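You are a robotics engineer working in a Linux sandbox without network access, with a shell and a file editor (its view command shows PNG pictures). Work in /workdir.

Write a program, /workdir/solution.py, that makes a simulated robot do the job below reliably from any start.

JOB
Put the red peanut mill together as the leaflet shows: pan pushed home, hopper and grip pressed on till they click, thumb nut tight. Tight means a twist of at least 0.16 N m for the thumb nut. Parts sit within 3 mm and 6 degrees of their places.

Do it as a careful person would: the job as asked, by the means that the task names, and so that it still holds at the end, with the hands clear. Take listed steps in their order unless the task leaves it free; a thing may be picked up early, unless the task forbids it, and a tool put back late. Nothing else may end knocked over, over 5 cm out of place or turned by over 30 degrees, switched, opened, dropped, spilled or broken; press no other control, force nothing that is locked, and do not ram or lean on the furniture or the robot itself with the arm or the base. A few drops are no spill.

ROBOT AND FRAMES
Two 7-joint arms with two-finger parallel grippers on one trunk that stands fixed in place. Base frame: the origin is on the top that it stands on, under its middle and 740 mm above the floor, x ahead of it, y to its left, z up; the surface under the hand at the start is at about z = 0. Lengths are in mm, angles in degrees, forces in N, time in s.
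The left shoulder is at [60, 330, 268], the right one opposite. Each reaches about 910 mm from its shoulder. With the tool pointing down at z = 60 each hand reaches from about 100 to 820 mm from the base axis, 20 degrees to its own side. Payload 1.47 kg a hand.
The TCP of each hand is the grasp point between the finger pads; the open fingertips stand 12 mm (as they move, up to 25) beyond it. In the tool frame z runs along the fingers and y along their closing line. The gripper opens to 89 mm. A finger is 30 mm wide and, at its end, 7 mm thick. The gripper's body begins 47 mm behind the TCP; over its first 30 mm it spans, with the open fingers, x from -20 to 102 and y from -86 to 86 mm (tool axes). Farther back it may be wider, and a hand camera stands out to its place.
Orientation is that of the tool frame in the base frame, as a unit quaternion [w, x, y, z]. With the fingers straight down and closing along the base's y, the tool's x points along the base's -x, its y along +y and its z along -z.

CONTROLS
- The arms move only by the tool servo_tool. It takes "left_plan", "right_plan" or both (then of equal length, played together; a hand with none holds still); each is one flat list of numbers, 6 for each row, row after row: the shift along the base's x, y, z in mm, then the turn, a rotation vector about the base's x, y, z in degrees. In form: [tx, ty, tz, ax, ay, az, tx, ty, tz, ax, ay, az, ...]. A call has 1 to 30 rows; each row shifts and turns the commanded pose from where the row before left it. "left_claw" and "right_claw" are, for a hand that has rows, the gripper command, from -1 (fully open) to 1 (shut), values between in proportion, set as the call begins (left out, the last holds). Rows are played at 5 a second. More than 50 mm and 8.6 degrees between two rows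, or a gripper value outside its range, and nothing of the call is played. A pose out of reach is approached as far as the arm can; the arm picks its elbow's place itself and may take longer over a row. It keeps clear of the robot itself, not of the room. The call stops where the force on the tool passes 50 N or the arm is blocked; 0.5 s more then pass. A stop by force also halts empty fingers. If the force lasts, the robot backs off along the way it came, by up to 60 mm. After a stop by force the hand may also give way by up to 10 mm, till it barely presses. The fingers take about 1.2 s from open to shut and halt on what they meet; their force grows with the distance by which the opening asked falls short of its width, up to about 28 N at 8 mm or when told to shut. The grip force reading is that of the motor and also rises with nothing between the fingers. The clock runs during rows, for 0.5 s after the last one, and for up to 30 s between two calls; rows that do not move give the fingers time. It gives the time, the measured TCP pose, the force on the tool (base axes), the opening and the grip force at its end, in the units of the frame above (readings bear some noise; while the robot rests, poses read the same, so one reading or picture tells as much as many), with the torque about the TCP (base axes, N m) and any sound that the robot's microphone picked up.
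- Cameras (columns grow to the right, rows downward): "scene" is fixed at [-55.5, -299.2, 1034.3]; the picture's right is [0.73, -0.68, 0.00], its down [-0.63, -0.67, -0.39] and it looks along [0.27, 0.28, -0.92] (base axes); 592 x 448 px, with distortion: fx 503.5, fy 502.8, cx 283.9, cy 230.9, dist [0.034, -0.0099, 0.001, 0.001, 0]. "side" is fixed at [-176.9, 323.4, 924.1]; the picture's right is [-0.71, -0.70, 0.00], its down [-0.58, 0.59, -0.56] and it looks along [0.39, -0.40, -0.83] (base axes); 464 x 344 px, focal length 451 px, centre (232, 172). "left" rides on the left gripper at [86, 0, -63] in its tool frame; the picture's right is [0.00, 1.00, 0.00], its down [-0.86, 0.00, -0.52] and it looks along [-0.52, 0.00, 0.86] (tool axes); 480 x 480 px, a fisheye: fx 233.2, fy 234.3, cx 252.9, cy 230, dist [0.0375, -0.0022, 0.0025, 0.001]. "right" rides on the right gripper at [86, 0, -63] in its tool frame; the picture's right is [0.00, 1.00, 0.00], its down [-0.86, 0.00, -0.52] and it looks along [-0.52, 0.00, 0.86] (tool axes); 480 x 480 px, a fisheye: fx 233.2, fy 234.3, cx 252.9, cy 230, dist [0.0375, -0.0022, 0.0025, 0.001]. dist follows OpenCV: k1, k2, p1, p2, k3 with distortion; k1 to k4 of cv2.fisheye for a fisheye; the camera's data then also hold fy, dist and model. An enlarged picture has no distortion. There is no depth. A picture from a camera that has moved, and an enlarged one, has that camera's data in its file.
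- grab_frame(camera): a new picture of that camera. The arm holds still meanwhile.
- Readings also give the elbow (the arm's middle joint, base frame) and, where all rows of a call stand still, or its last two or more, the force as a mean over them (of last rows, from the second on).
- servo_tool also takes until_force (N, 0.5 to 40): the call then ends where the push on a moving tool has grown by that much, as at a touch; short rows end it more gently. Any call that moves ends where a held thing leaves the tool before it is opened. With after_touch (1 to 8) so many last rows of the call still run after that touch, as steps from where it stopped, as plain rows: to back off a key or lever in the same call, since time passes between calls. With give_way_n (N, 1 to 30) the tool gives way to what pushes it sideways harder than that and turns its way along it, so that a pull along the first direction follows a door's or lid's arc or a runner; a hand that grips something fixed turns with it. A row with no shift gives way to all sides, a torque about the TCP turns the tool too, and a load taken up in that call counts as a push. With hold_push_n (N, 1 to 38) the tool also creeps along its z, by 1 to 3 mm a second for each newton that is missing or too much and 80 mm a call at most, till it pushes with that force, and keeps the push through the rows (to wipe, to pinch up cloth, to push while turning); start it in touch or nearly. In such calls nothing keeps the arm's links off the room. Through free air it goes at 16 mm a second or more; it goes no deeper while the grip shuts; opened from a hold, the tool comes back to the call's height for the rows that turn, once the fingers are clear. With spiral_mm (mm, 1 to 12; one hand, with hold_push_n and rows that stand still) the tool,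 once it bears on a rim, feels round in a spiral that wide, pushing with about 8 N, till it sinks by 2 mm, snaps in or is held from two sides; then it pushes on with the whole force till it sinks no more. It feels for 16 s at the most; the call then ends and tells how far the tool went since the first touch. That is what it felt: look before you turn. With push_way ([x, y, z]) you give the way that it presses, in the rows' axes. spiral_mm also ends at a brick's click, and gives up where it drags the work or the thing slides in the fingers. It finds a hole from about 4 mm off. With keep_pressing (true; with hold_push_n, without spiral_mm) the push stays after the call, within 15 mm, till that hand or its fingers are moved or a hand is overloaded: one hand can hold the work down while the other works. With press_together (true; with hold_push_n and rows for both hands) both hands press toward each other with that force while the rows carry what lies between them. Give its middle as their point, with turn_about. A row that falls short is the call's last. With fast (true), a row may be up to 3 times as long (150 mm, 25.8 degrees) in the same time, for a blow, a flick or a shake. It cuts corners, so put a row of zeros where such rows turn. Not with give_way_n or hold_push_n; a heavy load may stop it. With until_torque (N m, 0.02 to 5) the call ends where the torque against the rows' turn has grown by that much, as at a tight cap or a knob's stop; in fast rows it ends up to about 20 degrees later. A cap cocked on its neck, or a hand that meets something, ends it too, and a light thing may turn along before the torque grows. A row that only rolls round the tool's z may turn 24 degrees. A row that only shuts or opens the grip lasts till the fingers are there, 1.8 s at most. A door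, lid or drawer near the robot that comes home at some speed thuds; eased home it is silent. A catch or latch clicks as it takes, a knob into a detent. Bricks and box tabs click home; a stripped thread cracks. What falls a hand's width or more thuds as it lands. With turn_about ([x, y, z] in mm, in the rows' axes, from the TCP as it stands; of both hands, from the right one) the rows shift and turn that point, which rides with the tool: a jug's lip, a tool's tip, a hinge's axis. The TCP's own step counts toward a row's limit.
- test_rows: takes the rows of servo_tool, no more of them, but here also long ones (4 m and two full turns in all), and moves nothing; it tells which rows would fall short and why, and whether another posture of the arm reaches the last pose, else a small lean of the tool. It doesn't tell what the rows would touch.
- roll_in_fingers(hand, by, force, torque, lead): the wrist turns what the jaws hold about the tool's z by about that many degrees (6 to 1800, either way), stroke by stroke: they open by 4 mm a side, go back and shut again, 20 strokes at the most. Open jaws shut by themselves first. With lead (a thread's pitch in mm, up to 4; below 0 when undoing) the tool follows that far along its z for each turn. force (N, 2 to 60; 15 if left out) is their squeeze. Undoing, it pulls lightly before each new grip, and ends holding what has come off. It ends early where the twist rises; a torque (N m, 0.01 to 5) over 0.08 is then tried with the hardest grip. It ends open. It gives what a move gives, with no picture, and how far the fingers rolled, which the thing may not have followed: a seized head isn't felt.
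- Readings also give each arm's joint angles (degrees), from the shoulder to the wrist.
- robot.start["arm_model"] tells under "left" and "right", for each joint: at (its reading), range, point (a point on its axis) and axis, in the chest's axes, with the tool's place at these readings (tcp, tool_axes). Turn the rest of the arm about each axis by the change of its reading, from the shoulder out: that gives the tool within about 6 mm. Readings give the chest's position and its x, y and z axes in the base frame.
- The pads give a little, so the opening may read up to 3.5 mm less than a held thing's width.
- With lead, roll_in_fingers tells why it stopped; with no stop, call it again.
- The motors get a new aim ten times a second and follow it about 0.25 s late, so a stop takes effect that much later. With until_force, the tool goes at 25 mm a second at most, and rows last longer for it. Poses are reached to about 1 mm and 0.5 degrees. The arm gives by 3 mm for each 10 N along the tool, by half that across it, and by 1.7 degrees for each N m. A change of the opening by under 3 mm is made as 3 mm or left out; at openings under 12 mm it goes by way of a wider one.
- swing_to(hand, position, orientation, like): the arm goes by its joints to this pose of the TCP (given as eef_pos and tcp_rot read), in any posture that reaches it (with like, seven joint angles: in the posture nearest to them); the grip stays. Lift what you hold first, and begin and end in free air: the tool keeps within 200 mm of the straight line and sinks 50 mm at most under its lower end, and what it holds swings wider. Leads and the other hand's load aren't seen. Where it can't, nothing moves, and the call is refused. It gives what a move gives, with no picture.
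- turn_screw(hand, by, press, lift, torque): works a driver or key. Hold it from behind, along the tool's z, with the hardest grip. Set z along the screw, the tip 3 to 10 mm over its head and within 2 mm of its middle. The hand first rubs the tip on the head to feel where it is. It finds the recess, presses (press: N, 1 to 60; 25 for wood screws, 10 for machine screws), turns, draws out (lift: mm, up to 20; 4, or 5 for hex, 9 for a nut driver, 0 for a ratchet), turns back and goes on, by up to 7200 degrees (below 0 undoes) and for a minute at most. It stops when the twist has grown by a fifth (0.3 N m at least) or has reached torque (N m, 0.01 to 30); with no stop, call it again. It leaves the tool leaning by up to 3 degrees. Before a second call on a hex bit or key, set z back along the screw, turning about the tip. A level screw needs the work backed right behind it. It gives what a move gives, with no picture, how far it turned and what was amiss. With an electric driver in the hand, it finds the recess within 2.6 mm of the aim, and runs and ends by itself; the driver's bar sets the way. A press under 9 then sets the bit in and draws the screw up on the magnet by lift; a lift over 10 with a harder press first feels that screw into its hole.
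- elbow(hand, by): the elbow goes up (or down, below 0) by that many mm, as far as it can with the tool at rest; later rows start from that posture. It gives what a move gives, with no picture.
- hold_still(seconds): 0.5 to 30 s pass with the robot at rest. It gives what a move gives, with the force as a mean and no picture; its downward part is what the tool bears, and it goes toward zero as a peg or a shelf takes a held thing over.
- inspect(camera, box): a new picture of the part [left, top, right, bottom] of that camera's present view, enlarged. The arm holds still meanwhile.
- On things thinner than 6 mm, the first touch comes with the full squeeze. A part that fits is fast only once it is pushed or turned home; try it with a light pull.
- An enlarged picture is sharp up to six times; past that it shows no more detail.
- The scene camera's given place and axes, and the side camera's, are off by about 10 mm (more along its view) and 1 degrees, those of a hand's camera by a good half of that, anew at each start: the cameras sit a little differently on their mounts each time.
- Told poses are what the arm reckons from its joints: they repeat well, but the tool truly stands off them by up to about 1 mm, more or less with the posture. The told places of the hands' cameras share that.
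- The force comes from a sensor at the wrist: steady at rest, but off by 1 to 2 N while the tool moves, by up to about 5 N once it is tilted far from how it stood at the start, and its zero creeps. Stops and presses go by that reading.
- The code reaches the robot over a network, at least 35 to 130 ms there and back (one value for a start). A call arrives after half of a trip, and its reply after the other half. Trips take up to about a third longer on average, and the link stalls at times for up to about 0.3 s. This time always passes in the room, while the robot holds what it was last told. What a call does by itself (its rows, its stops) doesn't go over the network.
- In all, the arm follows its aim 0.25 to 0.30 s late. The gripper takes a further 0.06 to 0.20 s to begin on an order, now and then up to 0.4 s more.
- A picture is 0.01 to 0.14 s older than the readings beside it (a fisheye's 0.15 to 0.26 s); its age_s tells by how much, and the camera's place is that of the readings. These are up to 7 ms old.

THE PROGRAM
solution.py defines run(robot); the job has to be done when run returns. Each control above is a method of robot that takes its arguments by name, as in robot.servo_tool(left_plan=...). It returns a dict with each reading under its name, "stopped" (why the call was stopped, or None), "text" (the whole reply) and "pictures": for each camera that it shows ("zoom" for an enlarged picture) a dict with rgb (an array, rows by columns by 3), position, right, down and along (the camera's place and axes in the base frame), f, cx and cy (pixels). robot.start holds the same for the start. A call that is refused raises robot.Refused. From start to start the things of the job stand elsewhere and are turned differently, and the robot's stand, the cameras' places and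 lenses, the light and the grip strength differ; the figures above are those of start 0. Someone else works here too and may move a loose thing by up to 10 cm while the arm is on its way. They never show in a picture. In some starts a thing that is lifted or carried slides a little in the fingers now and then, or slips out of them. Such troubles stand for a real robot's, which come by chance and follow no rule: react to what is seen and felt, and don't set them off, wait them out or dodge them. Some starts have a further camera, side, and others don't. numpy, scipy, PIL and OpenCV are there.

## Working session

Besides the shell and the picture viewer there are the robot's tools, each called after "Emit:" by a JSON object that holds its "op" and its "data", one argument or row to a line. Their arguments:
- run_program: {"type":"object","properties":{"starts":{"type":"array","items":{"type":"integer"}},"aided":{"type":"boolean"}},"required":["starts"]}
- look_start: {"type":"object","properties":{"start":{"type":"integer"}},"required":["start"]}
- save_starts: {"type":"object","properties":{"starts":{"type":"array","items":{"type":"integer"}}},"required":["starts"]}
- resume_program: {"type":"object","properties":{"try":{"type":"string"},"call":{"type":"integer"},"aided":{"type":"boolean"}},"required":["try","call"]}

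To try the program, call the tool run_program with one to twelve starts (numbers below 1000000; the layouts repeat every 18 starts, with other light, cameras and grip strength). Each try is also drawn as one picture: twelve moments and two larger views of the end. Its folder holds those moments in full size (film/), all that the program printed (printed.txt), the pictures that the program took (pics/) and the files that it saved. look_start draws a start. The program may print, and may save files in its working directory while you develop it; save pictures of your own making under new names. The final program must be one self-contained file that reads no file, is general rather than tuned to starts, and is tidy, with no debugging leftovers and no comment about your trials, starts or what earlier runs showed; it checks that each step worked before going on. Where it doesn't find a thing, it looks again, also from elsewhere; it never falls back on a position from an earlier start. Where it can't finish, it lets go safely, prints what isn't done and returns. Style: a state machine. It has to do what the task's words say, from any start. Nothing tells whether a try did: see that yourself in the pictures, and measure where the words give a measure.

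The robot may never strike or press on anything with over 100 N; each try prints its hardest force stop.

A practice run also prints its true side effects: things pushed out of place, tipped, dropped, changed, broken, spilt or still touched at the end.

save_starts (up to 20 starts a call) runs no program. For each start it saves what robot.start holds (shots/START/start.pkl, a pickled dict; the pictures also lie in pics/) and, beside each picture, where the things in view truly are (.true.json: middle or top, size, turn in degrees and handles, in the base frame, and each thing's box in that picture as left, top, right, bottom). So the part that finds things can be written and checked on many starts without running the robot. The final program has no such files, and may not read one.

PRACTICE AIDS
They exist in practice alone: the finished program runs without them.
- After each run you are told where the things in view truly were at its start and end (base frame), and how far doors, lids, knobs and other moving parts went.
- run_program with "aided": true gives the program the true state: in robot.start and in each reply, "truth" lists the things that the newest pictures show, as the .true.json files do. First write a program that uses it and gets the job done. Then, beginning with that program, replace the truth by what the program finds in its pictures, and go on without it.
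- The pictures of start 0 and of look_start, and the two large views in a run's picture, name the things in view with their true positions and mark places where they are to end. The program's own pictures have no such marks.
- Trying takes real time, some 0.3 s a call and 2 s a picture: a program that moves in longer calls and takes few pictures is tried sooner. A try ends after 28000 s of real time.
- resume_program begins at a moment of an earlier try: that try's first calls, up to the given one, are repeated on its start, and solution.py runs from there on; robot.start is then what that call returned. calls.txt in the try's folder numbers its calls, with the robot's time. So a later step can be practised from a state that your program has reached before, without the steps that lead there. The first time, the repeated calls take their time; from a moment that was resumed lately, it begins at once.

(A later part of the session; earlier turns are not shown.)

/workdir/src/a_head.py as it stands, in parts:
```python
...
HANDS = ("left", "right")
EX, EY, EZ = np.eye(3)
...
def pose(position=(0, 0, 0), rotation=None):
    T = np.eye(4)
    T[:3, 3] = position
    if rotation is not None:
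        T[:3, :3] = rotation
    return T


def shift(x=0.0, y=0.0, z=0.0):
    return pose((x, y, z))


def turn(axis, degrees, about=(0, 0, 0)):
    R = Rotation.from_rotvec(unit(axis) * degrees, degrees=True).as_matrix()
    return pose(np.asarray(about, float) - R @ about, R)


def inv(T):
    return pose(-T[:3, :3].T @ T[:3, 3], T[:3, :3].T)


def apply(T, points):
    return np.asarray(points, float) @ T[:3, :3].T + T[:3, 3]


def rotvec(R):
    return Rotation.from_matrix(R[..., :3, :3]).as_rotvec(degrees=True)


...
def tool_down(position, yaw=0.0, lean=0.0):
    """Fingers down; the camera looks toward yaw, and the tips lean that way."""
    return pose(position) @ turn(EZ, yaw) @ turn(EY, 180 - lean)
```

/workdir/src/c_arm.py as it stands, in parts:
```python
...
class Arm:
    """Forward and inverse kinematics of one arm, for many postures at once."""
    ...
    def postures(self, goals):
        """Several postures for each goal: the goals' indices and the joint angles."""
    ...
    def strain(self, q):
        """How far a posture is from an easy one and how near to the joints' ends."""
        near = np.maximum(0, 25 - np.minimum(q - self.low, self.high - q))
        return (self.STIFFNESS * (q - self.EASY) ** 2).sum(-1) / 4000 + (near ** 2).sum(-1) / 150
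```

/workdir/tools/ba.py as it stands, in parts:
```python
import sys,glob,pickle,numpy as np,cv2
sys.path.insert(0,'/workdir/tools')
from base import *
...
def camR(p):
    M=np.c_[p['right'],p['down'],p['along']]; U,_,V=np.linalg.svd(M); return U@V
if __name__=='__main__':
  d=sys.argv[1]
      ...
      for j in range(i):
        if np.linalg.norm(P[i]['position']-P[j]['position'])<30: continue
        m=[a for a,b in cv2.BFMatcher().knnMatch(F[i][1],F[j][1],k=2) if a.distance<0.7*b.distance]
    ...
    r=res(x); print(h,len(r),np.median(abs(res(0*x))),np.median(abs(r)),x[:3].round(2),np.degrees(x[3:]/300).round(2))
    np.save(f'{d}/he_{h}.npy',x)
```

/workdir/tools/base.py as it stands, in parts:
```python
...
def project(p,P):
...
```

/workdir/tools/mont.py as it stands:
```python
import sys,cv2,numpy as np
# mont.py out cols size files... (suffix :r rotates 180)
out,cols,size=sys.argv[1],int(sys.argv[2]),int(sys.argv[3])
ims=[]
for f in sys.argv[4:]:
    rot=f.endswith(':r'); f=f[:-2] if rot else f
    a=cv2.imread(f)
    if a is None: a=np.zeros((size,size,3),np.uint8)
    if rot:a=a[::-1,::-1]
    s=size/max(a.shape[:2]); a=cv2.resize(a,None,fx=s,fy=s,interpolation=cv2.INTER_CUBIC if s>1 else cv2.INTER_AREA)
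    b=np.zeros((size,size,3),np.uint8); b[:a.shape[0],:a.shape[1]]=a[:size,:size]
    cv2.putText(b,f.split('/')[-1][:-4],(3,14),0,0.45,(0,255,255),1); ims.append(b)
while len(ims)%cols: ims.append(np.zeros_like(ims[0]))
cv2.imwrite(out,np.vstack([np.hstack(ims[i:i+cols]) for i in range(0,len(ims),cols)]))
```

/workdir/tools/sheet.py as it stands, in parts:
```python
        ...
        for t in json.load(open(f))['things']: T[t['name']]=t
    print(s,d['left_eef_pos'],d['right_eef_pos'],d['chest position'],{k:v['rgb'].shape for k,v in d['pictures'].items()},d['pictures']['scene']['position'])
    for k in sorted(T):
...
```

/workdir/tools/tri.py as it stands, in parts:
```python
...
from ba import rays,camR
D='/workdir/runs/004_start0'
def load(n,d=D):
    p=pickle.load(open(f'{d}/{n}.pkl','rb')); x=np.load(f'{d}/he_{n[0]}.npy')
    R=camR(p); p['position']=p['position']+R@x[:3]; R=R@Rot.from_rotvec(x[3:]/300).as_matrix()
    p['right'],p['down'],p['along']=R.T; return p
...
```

View /workdir/view/a.png

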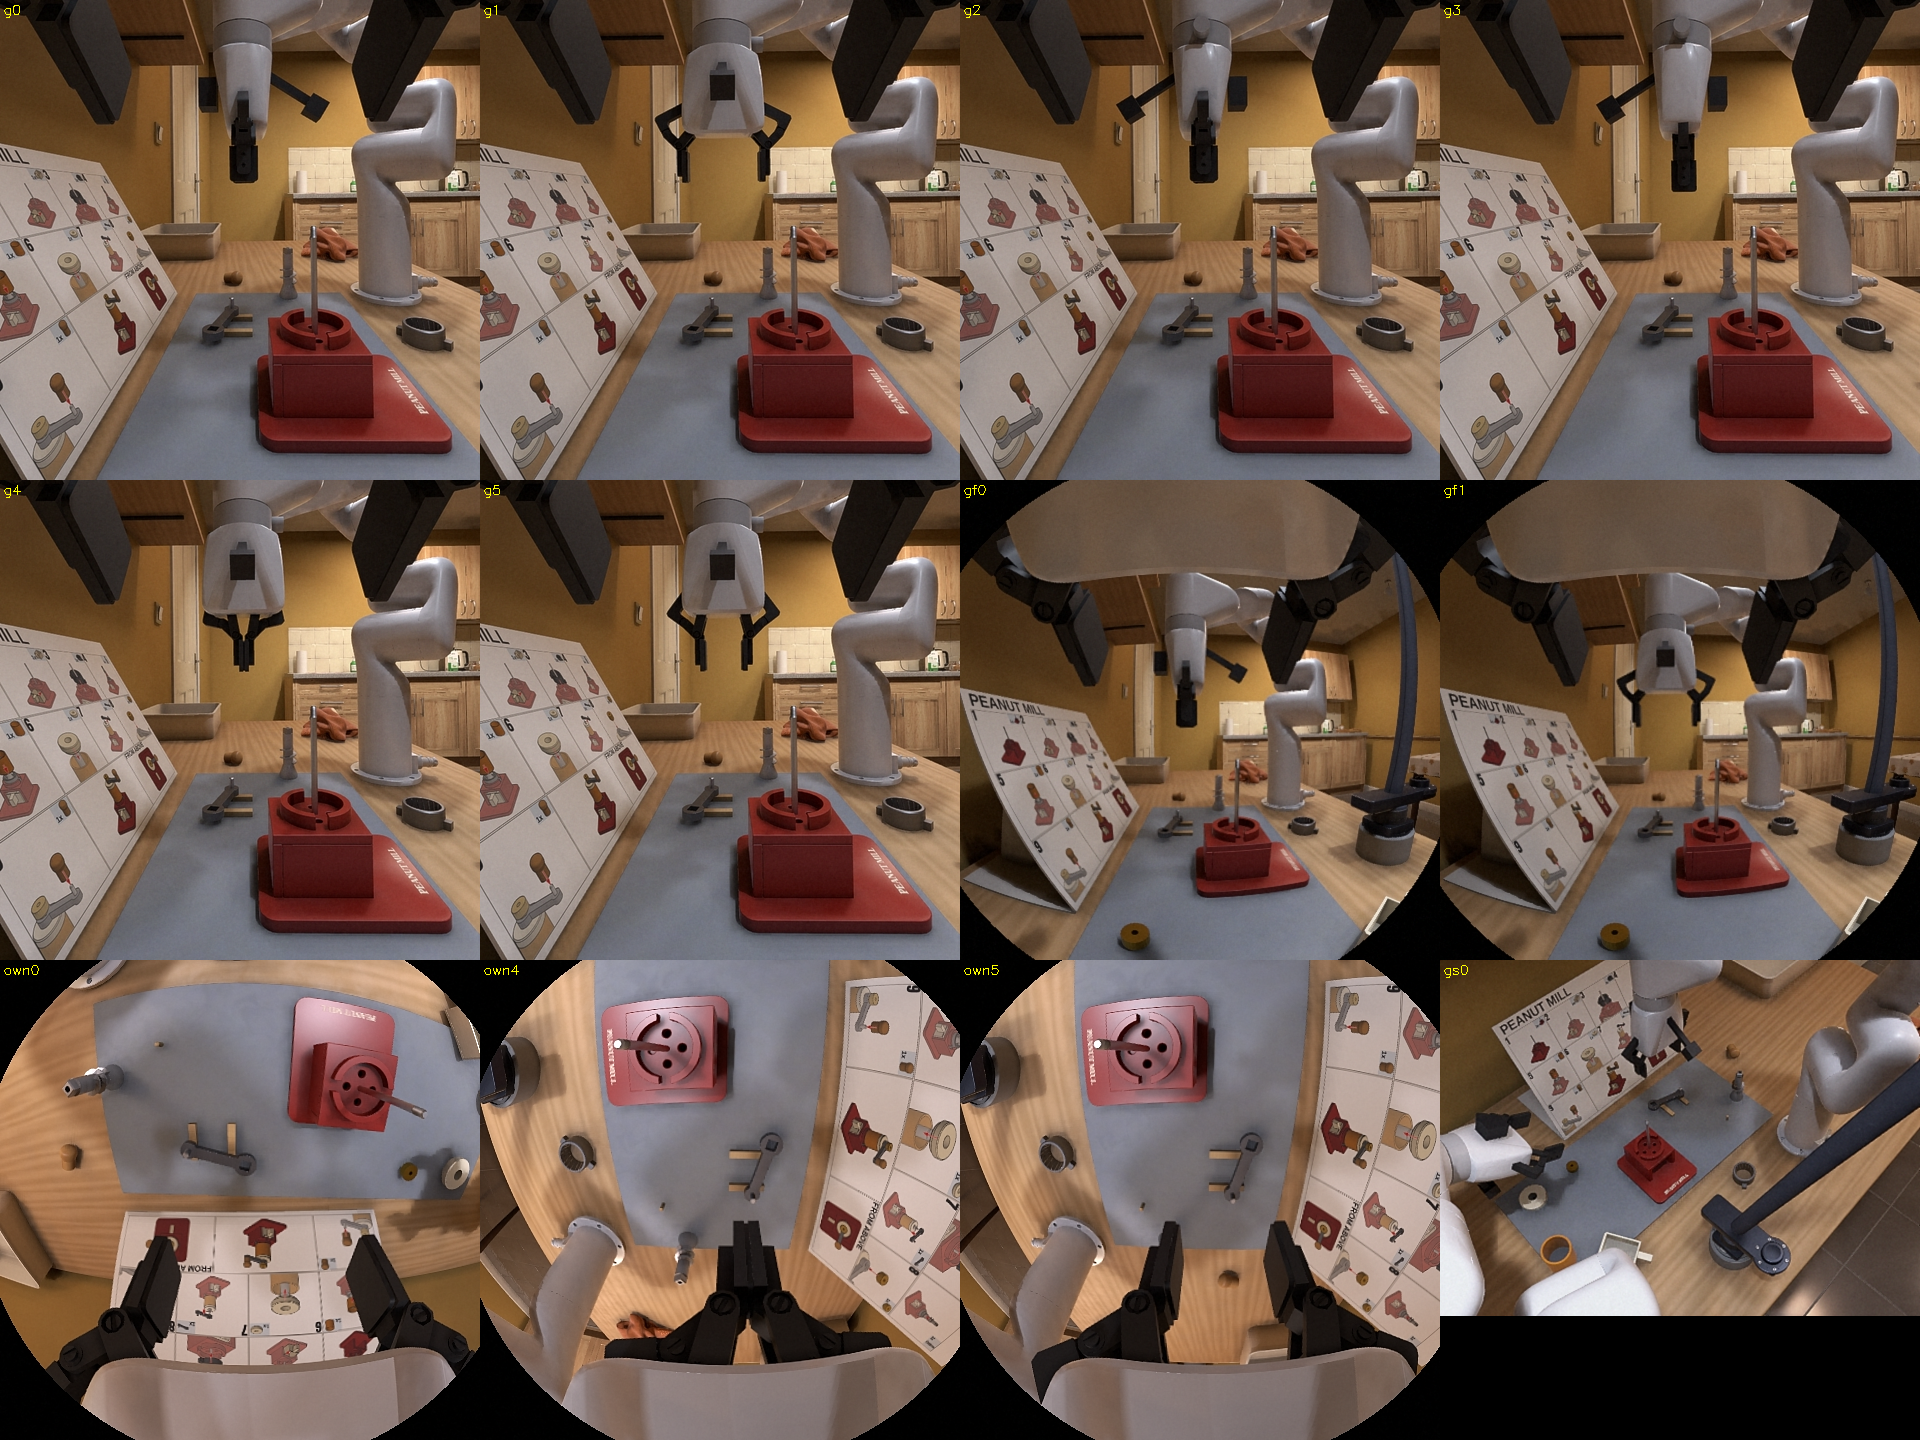

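```bash
cd /workdir; cat > tools/ortho.py <<'E'
import sys,pickle,numpy as np,cv2
sys.path.insert(0,'/workdir/tools')
from base import *
from ba import camR
def fix(p,h,d='/workdir/runs/004_start0'):
    x=np.load(f'{d}/he_{h}.npy'); p=dict(p)
    R=camR(p); p['position']=p['position']+R@x[:3]; R=R@Rot.from_rotvec(x[3:]/300).as_matrix()
    p['right'],p['down'],p['along']=R.T; return p
def ortho(p,o,a,b,ar,br,s,grid=20,gain=1.0):
    u=np.arange(ar[0],ar[1],1/s);v=np.arange(br[1],br[0],-1/s)
    U,V=np.meshgrid(u,v);P=np.array(o)+U[...,None]*np.array(a)+V[...,None]*np.array(b)
    q=project(p,P.reshape(-1,3)).reshape(*U.shape,2).astype(np.float32)
    im=cv2.remap(p['rgb'][:,:,::-1],q[...,0],q[...,1],cv2.INTER_CUBIC)
    im=(255*(im/255.)**(1/gain)).astype(np.uint8);g=im.copy()
    for x in range(int(np.ceil(ar[0]/grid))*grid,ar[1],grid):
        X=int(round((x-ar[0])*s));cv2.line(g,(X,0),(X,9999),(0,255,0),1);cv2.putText(im,str(x),(X,10),0,.33,(255,255,0));cv2.putText(g,str(x),(X,10),0,.33,(255,255,0))
    for y in range(int(np.ceil(br[0]/grid))*grid,br[1],grid):
        Y=int(round((br[1]-y)*s));cv2.line(g,(0,Y),(9999,Y),(0,255,0),1);cv2.putText(im,str(y),(0,Y),0,.33,(255,255,0));cv2.putText(g,str(y),(0,Y),0,.33,(255,255,0))
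    return cv2.addWeighted(im,.75,g,.25,0)
if __name__=='__main__':
    ims=[]
    for k in (0,1,4,5):
        p=fix(pickle.load(open(f'runs/005_start0/g{k}.pkl','rb')),'l')
        ims.append(ortho(p,p['r']['right_eef_pos'],[-1,0,0],[0,0,1],(-110,120) if k==0 else (-100,100),(-40,200),2.2,gain=1.6))
    cv2.imwrite('view/a.png',np.hstack(ims))
E
python3 tools/ortho.py
```

```text
(no output)
```

View /workdir/view/a.png

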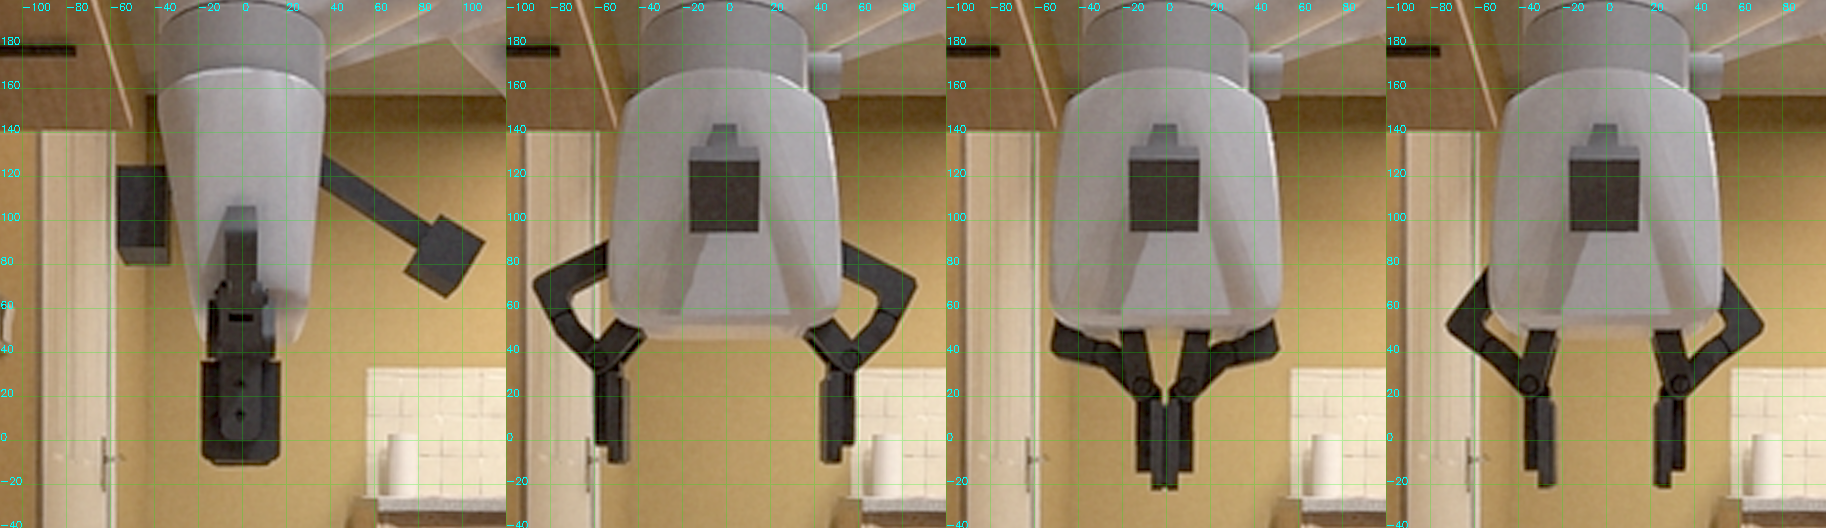

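```bash
cd /workdir
cat > tools/exp.py <<'E'
import pickle
def quat(T):
    q=Rotation.from_matrix(T[:3,:3]).as_quat(); return [float(v) for v in (q[3],q[0],q[1],q[2])]
def tipz(w): return np.sqrt(54.7**2-(w/2-9.4)**2)-30
class X:
    def __init__(s,robot):
        s.r=robot; s.now=robot.start
        st=robot.start if 'arm_model' in robot.start else pickle.load(open('/workdir/shots/0/start.pkl','rb'))
        ch=pose(st['chest position'],np.array(st['chest axes']).T)
        s.A={h:Arm(st['arm_model'][h],ch) for h in HANDS}
    def call(s,name,**k):
        r=getattr(s.r,name)(**k)
        if 'left_eef_pos' in r: s.now=r
        extra=[l for l in r['text'].split('\n') if not l.startswith(('left','right','chest','time','truth'))]
        if extra and name not in('grab_frame','inspect'): print('   >',name,[e[:300] for e in extra])
        return r
    def tcp(s,h):
        r=s.now;q=r[h+'_tcp_rot']; return pose(r[h+'_eef_pos'],Rotation.from_quat([q[1],q[2],q[3],q[0]]).as_matrix())
    def swing(s,h,T,like=None):
        if like is None:
            i,q=s.A[h].postures(T[None]); like=q[(s.A[h].strain(q)+abs(q-s.now[h+'_joint angles']).sum(1)/2000).argmin()]
        return s.call('swing_to',hand=h,position=[float(v) for v in T[:3,3]],orientation=quat(T),like=[float(v) for v in like])
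    def line(s,h,T,step=25,astep=6,**k):
        T0=s.tcp(h); d=T[:3,3]-T0[:3,3]; w=rotvec(T[:3,:3]@T0[:3,:3].T)
        n=int(min(30,max(1,np.ceil(np.linalg.norm(d)/step),np.ceil(np.linalg.norm(w)/astep))))
        return s.call('servo_tool',**{h+'_plan':[float(v) for v in np.r_[d,w]/n]*n},**k)
    def jaws(s,h,w):
        return s.call('servo_tool',**{h+'_plan':[0.]*6,h+'_claw':float(np.clip(1-2*w/88.8,-1,1))})
    def say(s,h,t=''):
        r=s.now; print(t,r['time'],r[h+'_eef_pos'],'F',r[h+'_force'],'M',r[h+'_wrist_torque'],'w',r[h+'_width'],r[h+'_grasp_force'])
    def snap(s,cam,name,box=None):
        if box is None: p=s.r.grab_frame(camera=cam)['pictures'][cam]
        else: p=s.r.inspect(camera=cam,box=[int(b) for b in box])['pictures']['zoom']
        p=dict(p);p['r']={k:v for k,v in s.now.items() if k not in('pictures','arm_model')};p['cam']=cam
        pickle.dump(p,open(name+'.pkl','wb'));cv2.imwrite(name+'.png',p['rgb'][:,:,::-1])
    def zoom(s,h,P,half,name):
        C=s.tcp(h)@pose((86,0,-63),np.array([[0,1,0],[-.8556,0,-.5177],[-.5177,0,.8556]]).T)
        x,y,z=apply(inv(C),P); r=np.hypot(x,y); t=np.arctan2(r,z); td=t*(1+.0375*t*t)
        u,v=252.9+233*td*x/r,230+234*td*y/r; k=max(40,233*half/np.hypot(r,z))
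        s.snap(h,name,[max(0,u-k),max(0,v-k),min(480,u+k),min(480,v+k)])
E
cat src/a_head.py src/c_arm.py tools/exp.py > solution.py; cat >> solution.py <<'E'
def run(robot):
    x=X(robot)
    park={'left':tool_down((280,400,280),90),'right':tool_down((280,-400,280),-90)}
    for h in HANDS: x.swing(h,park[h])
    G=tool_down((330,-300,200),-90)
    x.swing('right',G)
    for i in range(3): x.line('right',G); x.say('right','fix')
    for i in range(2): x.call('servo_tool',right_plan=[0.]*6); x.say('right','zero')
    for i in range(5): x.call('servo_tool',right_plan=[0.3,0,0,0,0,0]); x.say('right','+.3')
    for i in range(3): x.call('servo_tool',right_plan=[-0.3,0,0,0,0,0]+[0.]*12); x.say('right','-.3')
    jobs=[('auger','right',(250,-306,8+58),18,-148),('grip','right',(354,-416,3),29,-30),('crank','right',(363,-169,18),14,-107),('burr','right',(91,-144,10),51,-47),
          ('hopper','left',(229,263,40),59,90),('cover','left',(378,222,17),59,90),('nut','left',(380,114,14),27,90),('pan','left',(117,180,14),12,-30)]
    for n,h,P,w,yaw in jobs:
        o='left' if h=='right' else 'right'; sg=1 if h=='left' else -1
        G=tool_down((P[0],P[1],P[2]+tipz(w)),yaw)
        up=G.copy();up[2,3]=170
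        x.swing(h,up); x.jaws(h,min(88,w+26)); x.line(h,shift(z=40)@G); x.line(h,G,until_force=8); x.say(h,n+' at')
        x.call('hold_still',seconds=0.5); x.say(h,'rest')
        x.jaws(h,0); x.say(h,'shut'); x.zoom(h,apply(x.tcp(h),(0,0,25)),50,n+'_own0')
        x.line(h,up); x.call('hold_still',seconds=1); x.say(h,'lifted')
        S=tool_down((340,sg*110,330),sg*90); x.line(h,shift(z=100)@up); x.swing(h,S)
        c=apply(S,(0,0,50 if n in('auger','hopper') else 25))
        half={'auger':60,'grip':30,'crank':60,'burr':42,'hopper':50,'cover':40,'nut':25,'pan':70}[n]
        for k,(lean,spin) in enumerate([(59,0),(59,sg*-80),(85,sg*-80)]):
            x.swing(h,S@turn(EZ,spin))
            V=tool_down((0,0,0),sg*90,lean); V[:3,3]=c-apply(V,np.array([86,0,-63])+(230 if lean<80 else 260)*np.array([-.5177,0,.8556]))
            x.swing(o,V); x.call('hold_still',seconds=0.5)
            x.zoom(o,c,half,f'{n}_side{k}')
        x.zoom(h,apply(x.tcp(h),(0,0,25)),50,n+'_own1')
        x.swing(o,park[o]); x.swing(h,shift(z=100)@up); x.line(h,shift(z=30)@G); x.line(h,G,until_force=5); x.jaws(h,min(88,w+20)); x.line(h,up);x.line(h,shift(z=100)@up)
        x.swing(h,park[h]); x.jaws(h,89)
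E
```

```text
(no output)
```

Emit:
{"op": "run_program", "data": {
  "starts": [0]
}}

```text
start 0: the program ran to its end; ended at 412 s after 280 calls; force stops 0; side effects: none; picture: runs/006_start0/film.png
truly, at the start (base frame, mm): peanut mill middle [244.0, -20.0, 90.0], turned -91.0 degrees; catch pan middle [140.0, 167.0, 23.0], turned -60.0 degrees; ring burr middle [91.0, -144.0, 12.0], turned -47.0 degrees; auger middle [250.0, -306.0, 54.0], turned 122.0 degrees; hopper cover middle [378.0, 222.0, 17.0], turned 101.0 degrees; crank middle [363.0, -169.0, 29.0], turned -107.0 degrees; hopper middle [229.0, 263.0, 36.0], turned -175.0 degrees; thumb nut middle [380.0, 114.0, 16.0], turned 69.0 degrees; crank grip middle [356.0, -417.0, 14.0], turned -99.0 degrees; mill leaflet middle [558.0, -130.0, 133.0], turned -89.0 degrees; mill board middle [294.0, -21.0, 12.0], turned -91.0 degrees
truly, at the end (base frame, mm): peanut mill middle [244.0, -20.0, 90.0], turned -91.0 degrees; catch pan middle [141.0, 172.0, 23.0], turned -63.0 degrees; ring burr middle [91.0, -144.0, 12.0], turned -47.0 degrees; auger middle [250.0, -306.0, 54.0], turned 122.0 degrees; hopper cover middle [378.0, 222.0, 17.0], turned 101.0 degrees; crank middle [363.0, -169.0, 29.0], turned -107.0 degrees; hopper middle [229.0, 263.0, 36.0], turned -176.0 degrees; thumb nut middle [380.0, 115.0, 16.0], turned 70.0 degrees; crank grip middle [356.0, -418.0, 14.0], turned -105.0 degrees; mill leaflet middle [558.0, -130.0, 133.0], turned -89.0 degrees
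 F [0.1, 0.1, -0.1] M [-0.02, 0.02, 0.02] w 54.8 0.1
shut 74.0 [354.1, -415.3, 27.9] F [0.1, 0.1, -0.2] M [-0.01, 0.02, 0.02] w 28.4 27.8
lifted 77.4 [354.3, -416.3, 169.9] F [0.0, 0.2, -0.2] M [-0.03, 0.01, 0.01] w 28.4 27.6
crank at 123.4 [363.4, -168.8, 42.9] F [0.0, 0.0, 0.0] M [-0.01, 0.0, 0.02] w 40.0 0.1
rest 124.5 [363.3, -169.0, 43.0] F [-0.1, 0.0, -0.1] M [0.0, -0.01, 0.02] w 40.0 0.0
shut 125.8 [363.3, -169.0, 42.9] F [-0.3, 0.0, 0.2] M [-0.01, -0.04, 0.02] w 14.0 27.4
lifted 129.2 [362.2, -168.7, 170.0] F [0.0, 0.0, -0.6] M [-0.01, -0.01, 0.01] w 14.0 28.1
burr at 171.4 [91.8, -144.9, 32.0] F [-0.3, 0.2, -0.2] M [-0.03, -0.04, 0.02] w 76.8 0.1
rest 172.4 [91.7, -144.7, 32.2] F [-0.3, 0.2, -0.1] M [-0.03, -0.04, 0.02] w 76.8 0.0
shut 174.3 [91.8, -144.8, 32.2] F [-0.5, -0.1, 0.8] M [0.0, -0.05, 0.01] w 50.8 27.9
lifted 177.7 [90.5, -143.8, 170.2] F [-0.2, 0.3, -1.9] M [-0.06, -0.04, 0.01] w 50.8 27.9
hopper at 221.4 [229.8, 262.5, 61.0] F [-0.5, 0.5, -0.1] M [-0.08, -0.09, 0.02] w 84.8 0.0
rest 222.5 [229.7, 262.6, 61.0] F [-0.4, 0.5, -0.1] M [-0.09, -0.06, 0.02] w 84.8 0.0
shut 224.4 [229.6, 262.6, 61.1] F [-0.3, 0.6, 0.2] M [-0.11, -0.03, 0.02] w 58.9 27.8
lifted 227.7 [228.7, 263.5, 170.0] F [-0.6, 0.4, -0.5] M [-0.07, -0.1, 0.02] w 58.9 27.6
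cover at 269.7 [378.1, 222.8, 37.7] F [-0.3, 0.5, 0.0] M [-0.09, -0.04, 0.02] w 84.8 0.0
rest 270.8 [378.1, 222.8, 37.9] F [-0.3, 0.4, -0.1] M [-0.07, -0.04, 0.02] w 84.8 0.0
shut 272.9 [377.6, 222.3, 38.1] F [-0.6, 0.6, 0.3] M [-0.07, -0.09, 0.02] w 58.0 26.4
lifted 276.3 [378.0, 221.9, 170.1] F [-0.5, 0.7, -0.2] M [-0.12, -0.07, 0.02] w 58.0 27.8
nut at 318.4 [380.1, 114.2, 38.4] F [-0.8, 0.6, 0.5] M [-0.11, -0.12, 0.02] w 52.8 0.0
rest 319.4 [380.0, 114.1, 38.6] F [-0.9, 0.6, 0.4] M [-0.1, -0.13, 0.03] w 52.8 0.1
shut 321.0 [380.1, 114.1, 38.6] F [-0.8, 0.6, 0.7] M [-0.11, -0.12, 0.02] w 26.4 28.0
lifted 324.4 [380.0, 114.3, 170.0] F [-0.3, 0.6, -0.6] M [-0.1, -0.04, 0.02] w 26.4 28.4
   > servo_tool ["stopped in row 2 (left hand): the force on the tool changed by as much as was asked; the commanded pose now lies on the row's line, as far along as the tool got"]
pan at 366.0 [117.4, 178.9, 65.2] F [-0.7, 0.5, 0.6] M [-0.14, -0.09, 0.02] w 38.0 0.0
rest 367.1 [117.3, 178.8, 65.2] F [-0.6, 0.8, 0.6] M [-0.11, -0.07, 0.02] w 38.0 0.1
shut 368.6 [117.3, 178.8, 65.1] F [-0.6, 0.6, 0.3] M [-0.11, -0.08, 0.02] w 0.0 21.7
lifted 371.9 [116.9, 180.4, 170.1] F [-0.4, 1.0, 0.0] M [-0.17, -0.05, 0.02] w 0.0 22.0
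```

```bash
cd /workdir; d=runs/006_start0; head -18 $d/printed.txt; python3 tools/mont.py view/a.png 7 280 $d/{auger,grip,crank,burr,hopper,cover,nut}_side0.png:r $d/{auger,grip,crank,burr,hopper,cover,nut}_side2.png:r $d/{auger,grip,crank,burr,hopper,cover,nut}_own1.png:r
```

```text
fix 6.2 [330.9, -299.8, 199.2] F [0.3, -0.2, 0.0] M [0.02, 0.04, 0.01] w 88.8 0.0
fix 7.0 [329.7, -300.0, 199.9] F [0.0, 0.0, -0.2] M [0.0, 0.0, 0.01] w 88.8 0.1
fix 7.7 [329.7, -299.9, 199.9] F [0.1, -0.1, 0.0] M [0.01, 0.03, 0.0] w 88.8 0.0
zero 8.5 [329.7, -299.9, 199.9] F [0.2, -0.2, 0.0] M [0.02, 0.03, 0.01] w 88.8 0.0
zero 9.3 [329.7, -299.9, 199.9] F [0.2, -0.1, 0.1] M [0.01, 0.04, 0.01] w 88.8 0.0
+.3 10.1 [329.7, -299.9, 199.9] F [0.1, -0.3, 0.0] M [0.03, 0.03, 0.0] w 88.8 0.0
+.3 10.8 [331.1, -300.0, 200.0] F [0.1, -0.1, 0.0] M [0.02, 0.01, 0.01] w 88.8 0.0
+.3 11.6 [331.0, -300.0, 200.0] F [0.1, -0.1, 0.0] M [0.01, 0.02, 0.01] w 88.8 0.1
+.3 12.4 [331.0, -300.0, 200.0] F [0.1, 0.0, 0.1] M [0.01, 0.02, 0.01] w 88.8 0.1
+.3 13.2 [331.0, -300.0, 200.0] F [0.1, 0.0, 0.0] M [0.01, 0.02, 0.01] w 88.8 0.0
-.3 14.4 [331.0, -300.0, 200.0] F [0.2, 0.0, 0.0] M [0.01, 0.03, 0.01] w 88.8 0.2
-.3 15.5 [331.0, -300.0, 200.0] F [0.1, 0.0, 0.0] M [0.01, 0.02, 0.01] w 88.8 0.0
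-.3 16.7 [331.0, -300.0, 200.0] F [0.1, -0.1, 0.0] M [0.02, 0.03, 0.01] w 88.8 0.0
auger at 23.4 [249.8, -306.3, 91.0] F [0.3, -0.1, 0.2] M [0.01, 0.04, 0.01] w 43.6 0.0
rest 24.4 [250.1, -305.3, 90.8] F [0.0, 0.0, -0.1] M [-0.01, 0.01, 0.02] w 43.6 0.0
shut 25.8 [250.2, -305.3, 90.8] F [0.4, -0.1, 0.0] M [-0.04, 0.02, 0.02] w 18.8 28.3
lifted 28.8 [249.7, -306.6, 169.3] F [0.0, -0.1, -1.8] M [0.0, 0.01, 0.01] w 18.8 27.5
grip at 71.4 [354.2, -415.3, 27.9] F [0.2, 0.1, 0.0] M [-0.01, 0.03, 0.02] w 54.8 0.1
```

View /workdir/view/a.png

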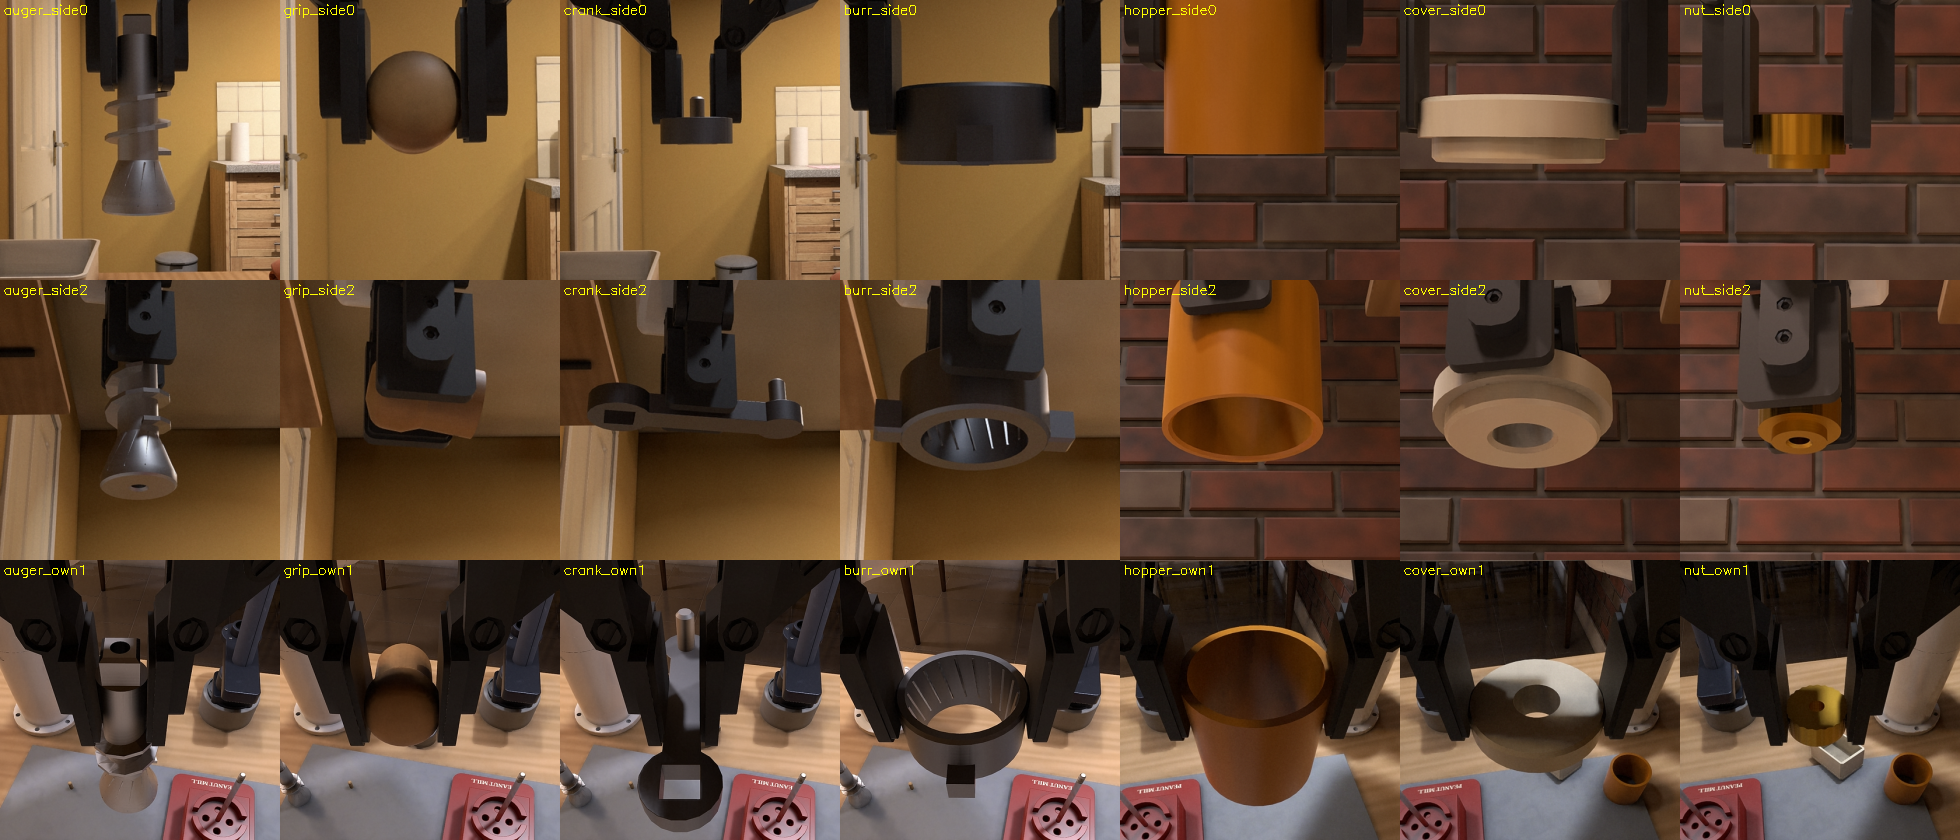

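```bash
cd /workdir; cat > tools/t2.py <<'E'
import sys;sys.path.insert(0,'tools')
from ortho import *
def o(n,k,ar,br,s,grid=5):
    p=pickle.load(open(f'runs/006_start0/{n}_side{k}.pkl','rb'));h='right' if p['cam']=='left' else 'left'
    p=fix(p,p['cam'][0]);return ortho(p,p['r'][h+'_eef_pos'],[-1,0,0],[0,0,1],ar,br,s,grid,gain=1.7)
A=[o('auger',0,(-25,25),(-90,15),9),o('grip',1,(-25,25),(-30,12),11),o('nut',0,(-25,25),(-35,-5),11)]
B=[o('burr',1,(-40,40),(-36,0),9),o('cover',0,(-40,40),(-34,-6),9),o('crank',1,(-55,55),(-32,3),6.54)]
def col(L):
    W=max(a.shape[1] for a in L); a=np.vstack([np.pad(a,((0,0),(0,W-a.shape[1]),(0,0))) for a in L]); return np.pad(a,((0,950-a.shape[0]),(0,0),(0,0)))
cv2.imwrite('view/a.png',np.hstack([col(A[:1]),col(A[1:]),col(B)]))
E
python3 tools/t2.py
```

```text
(no output)
```

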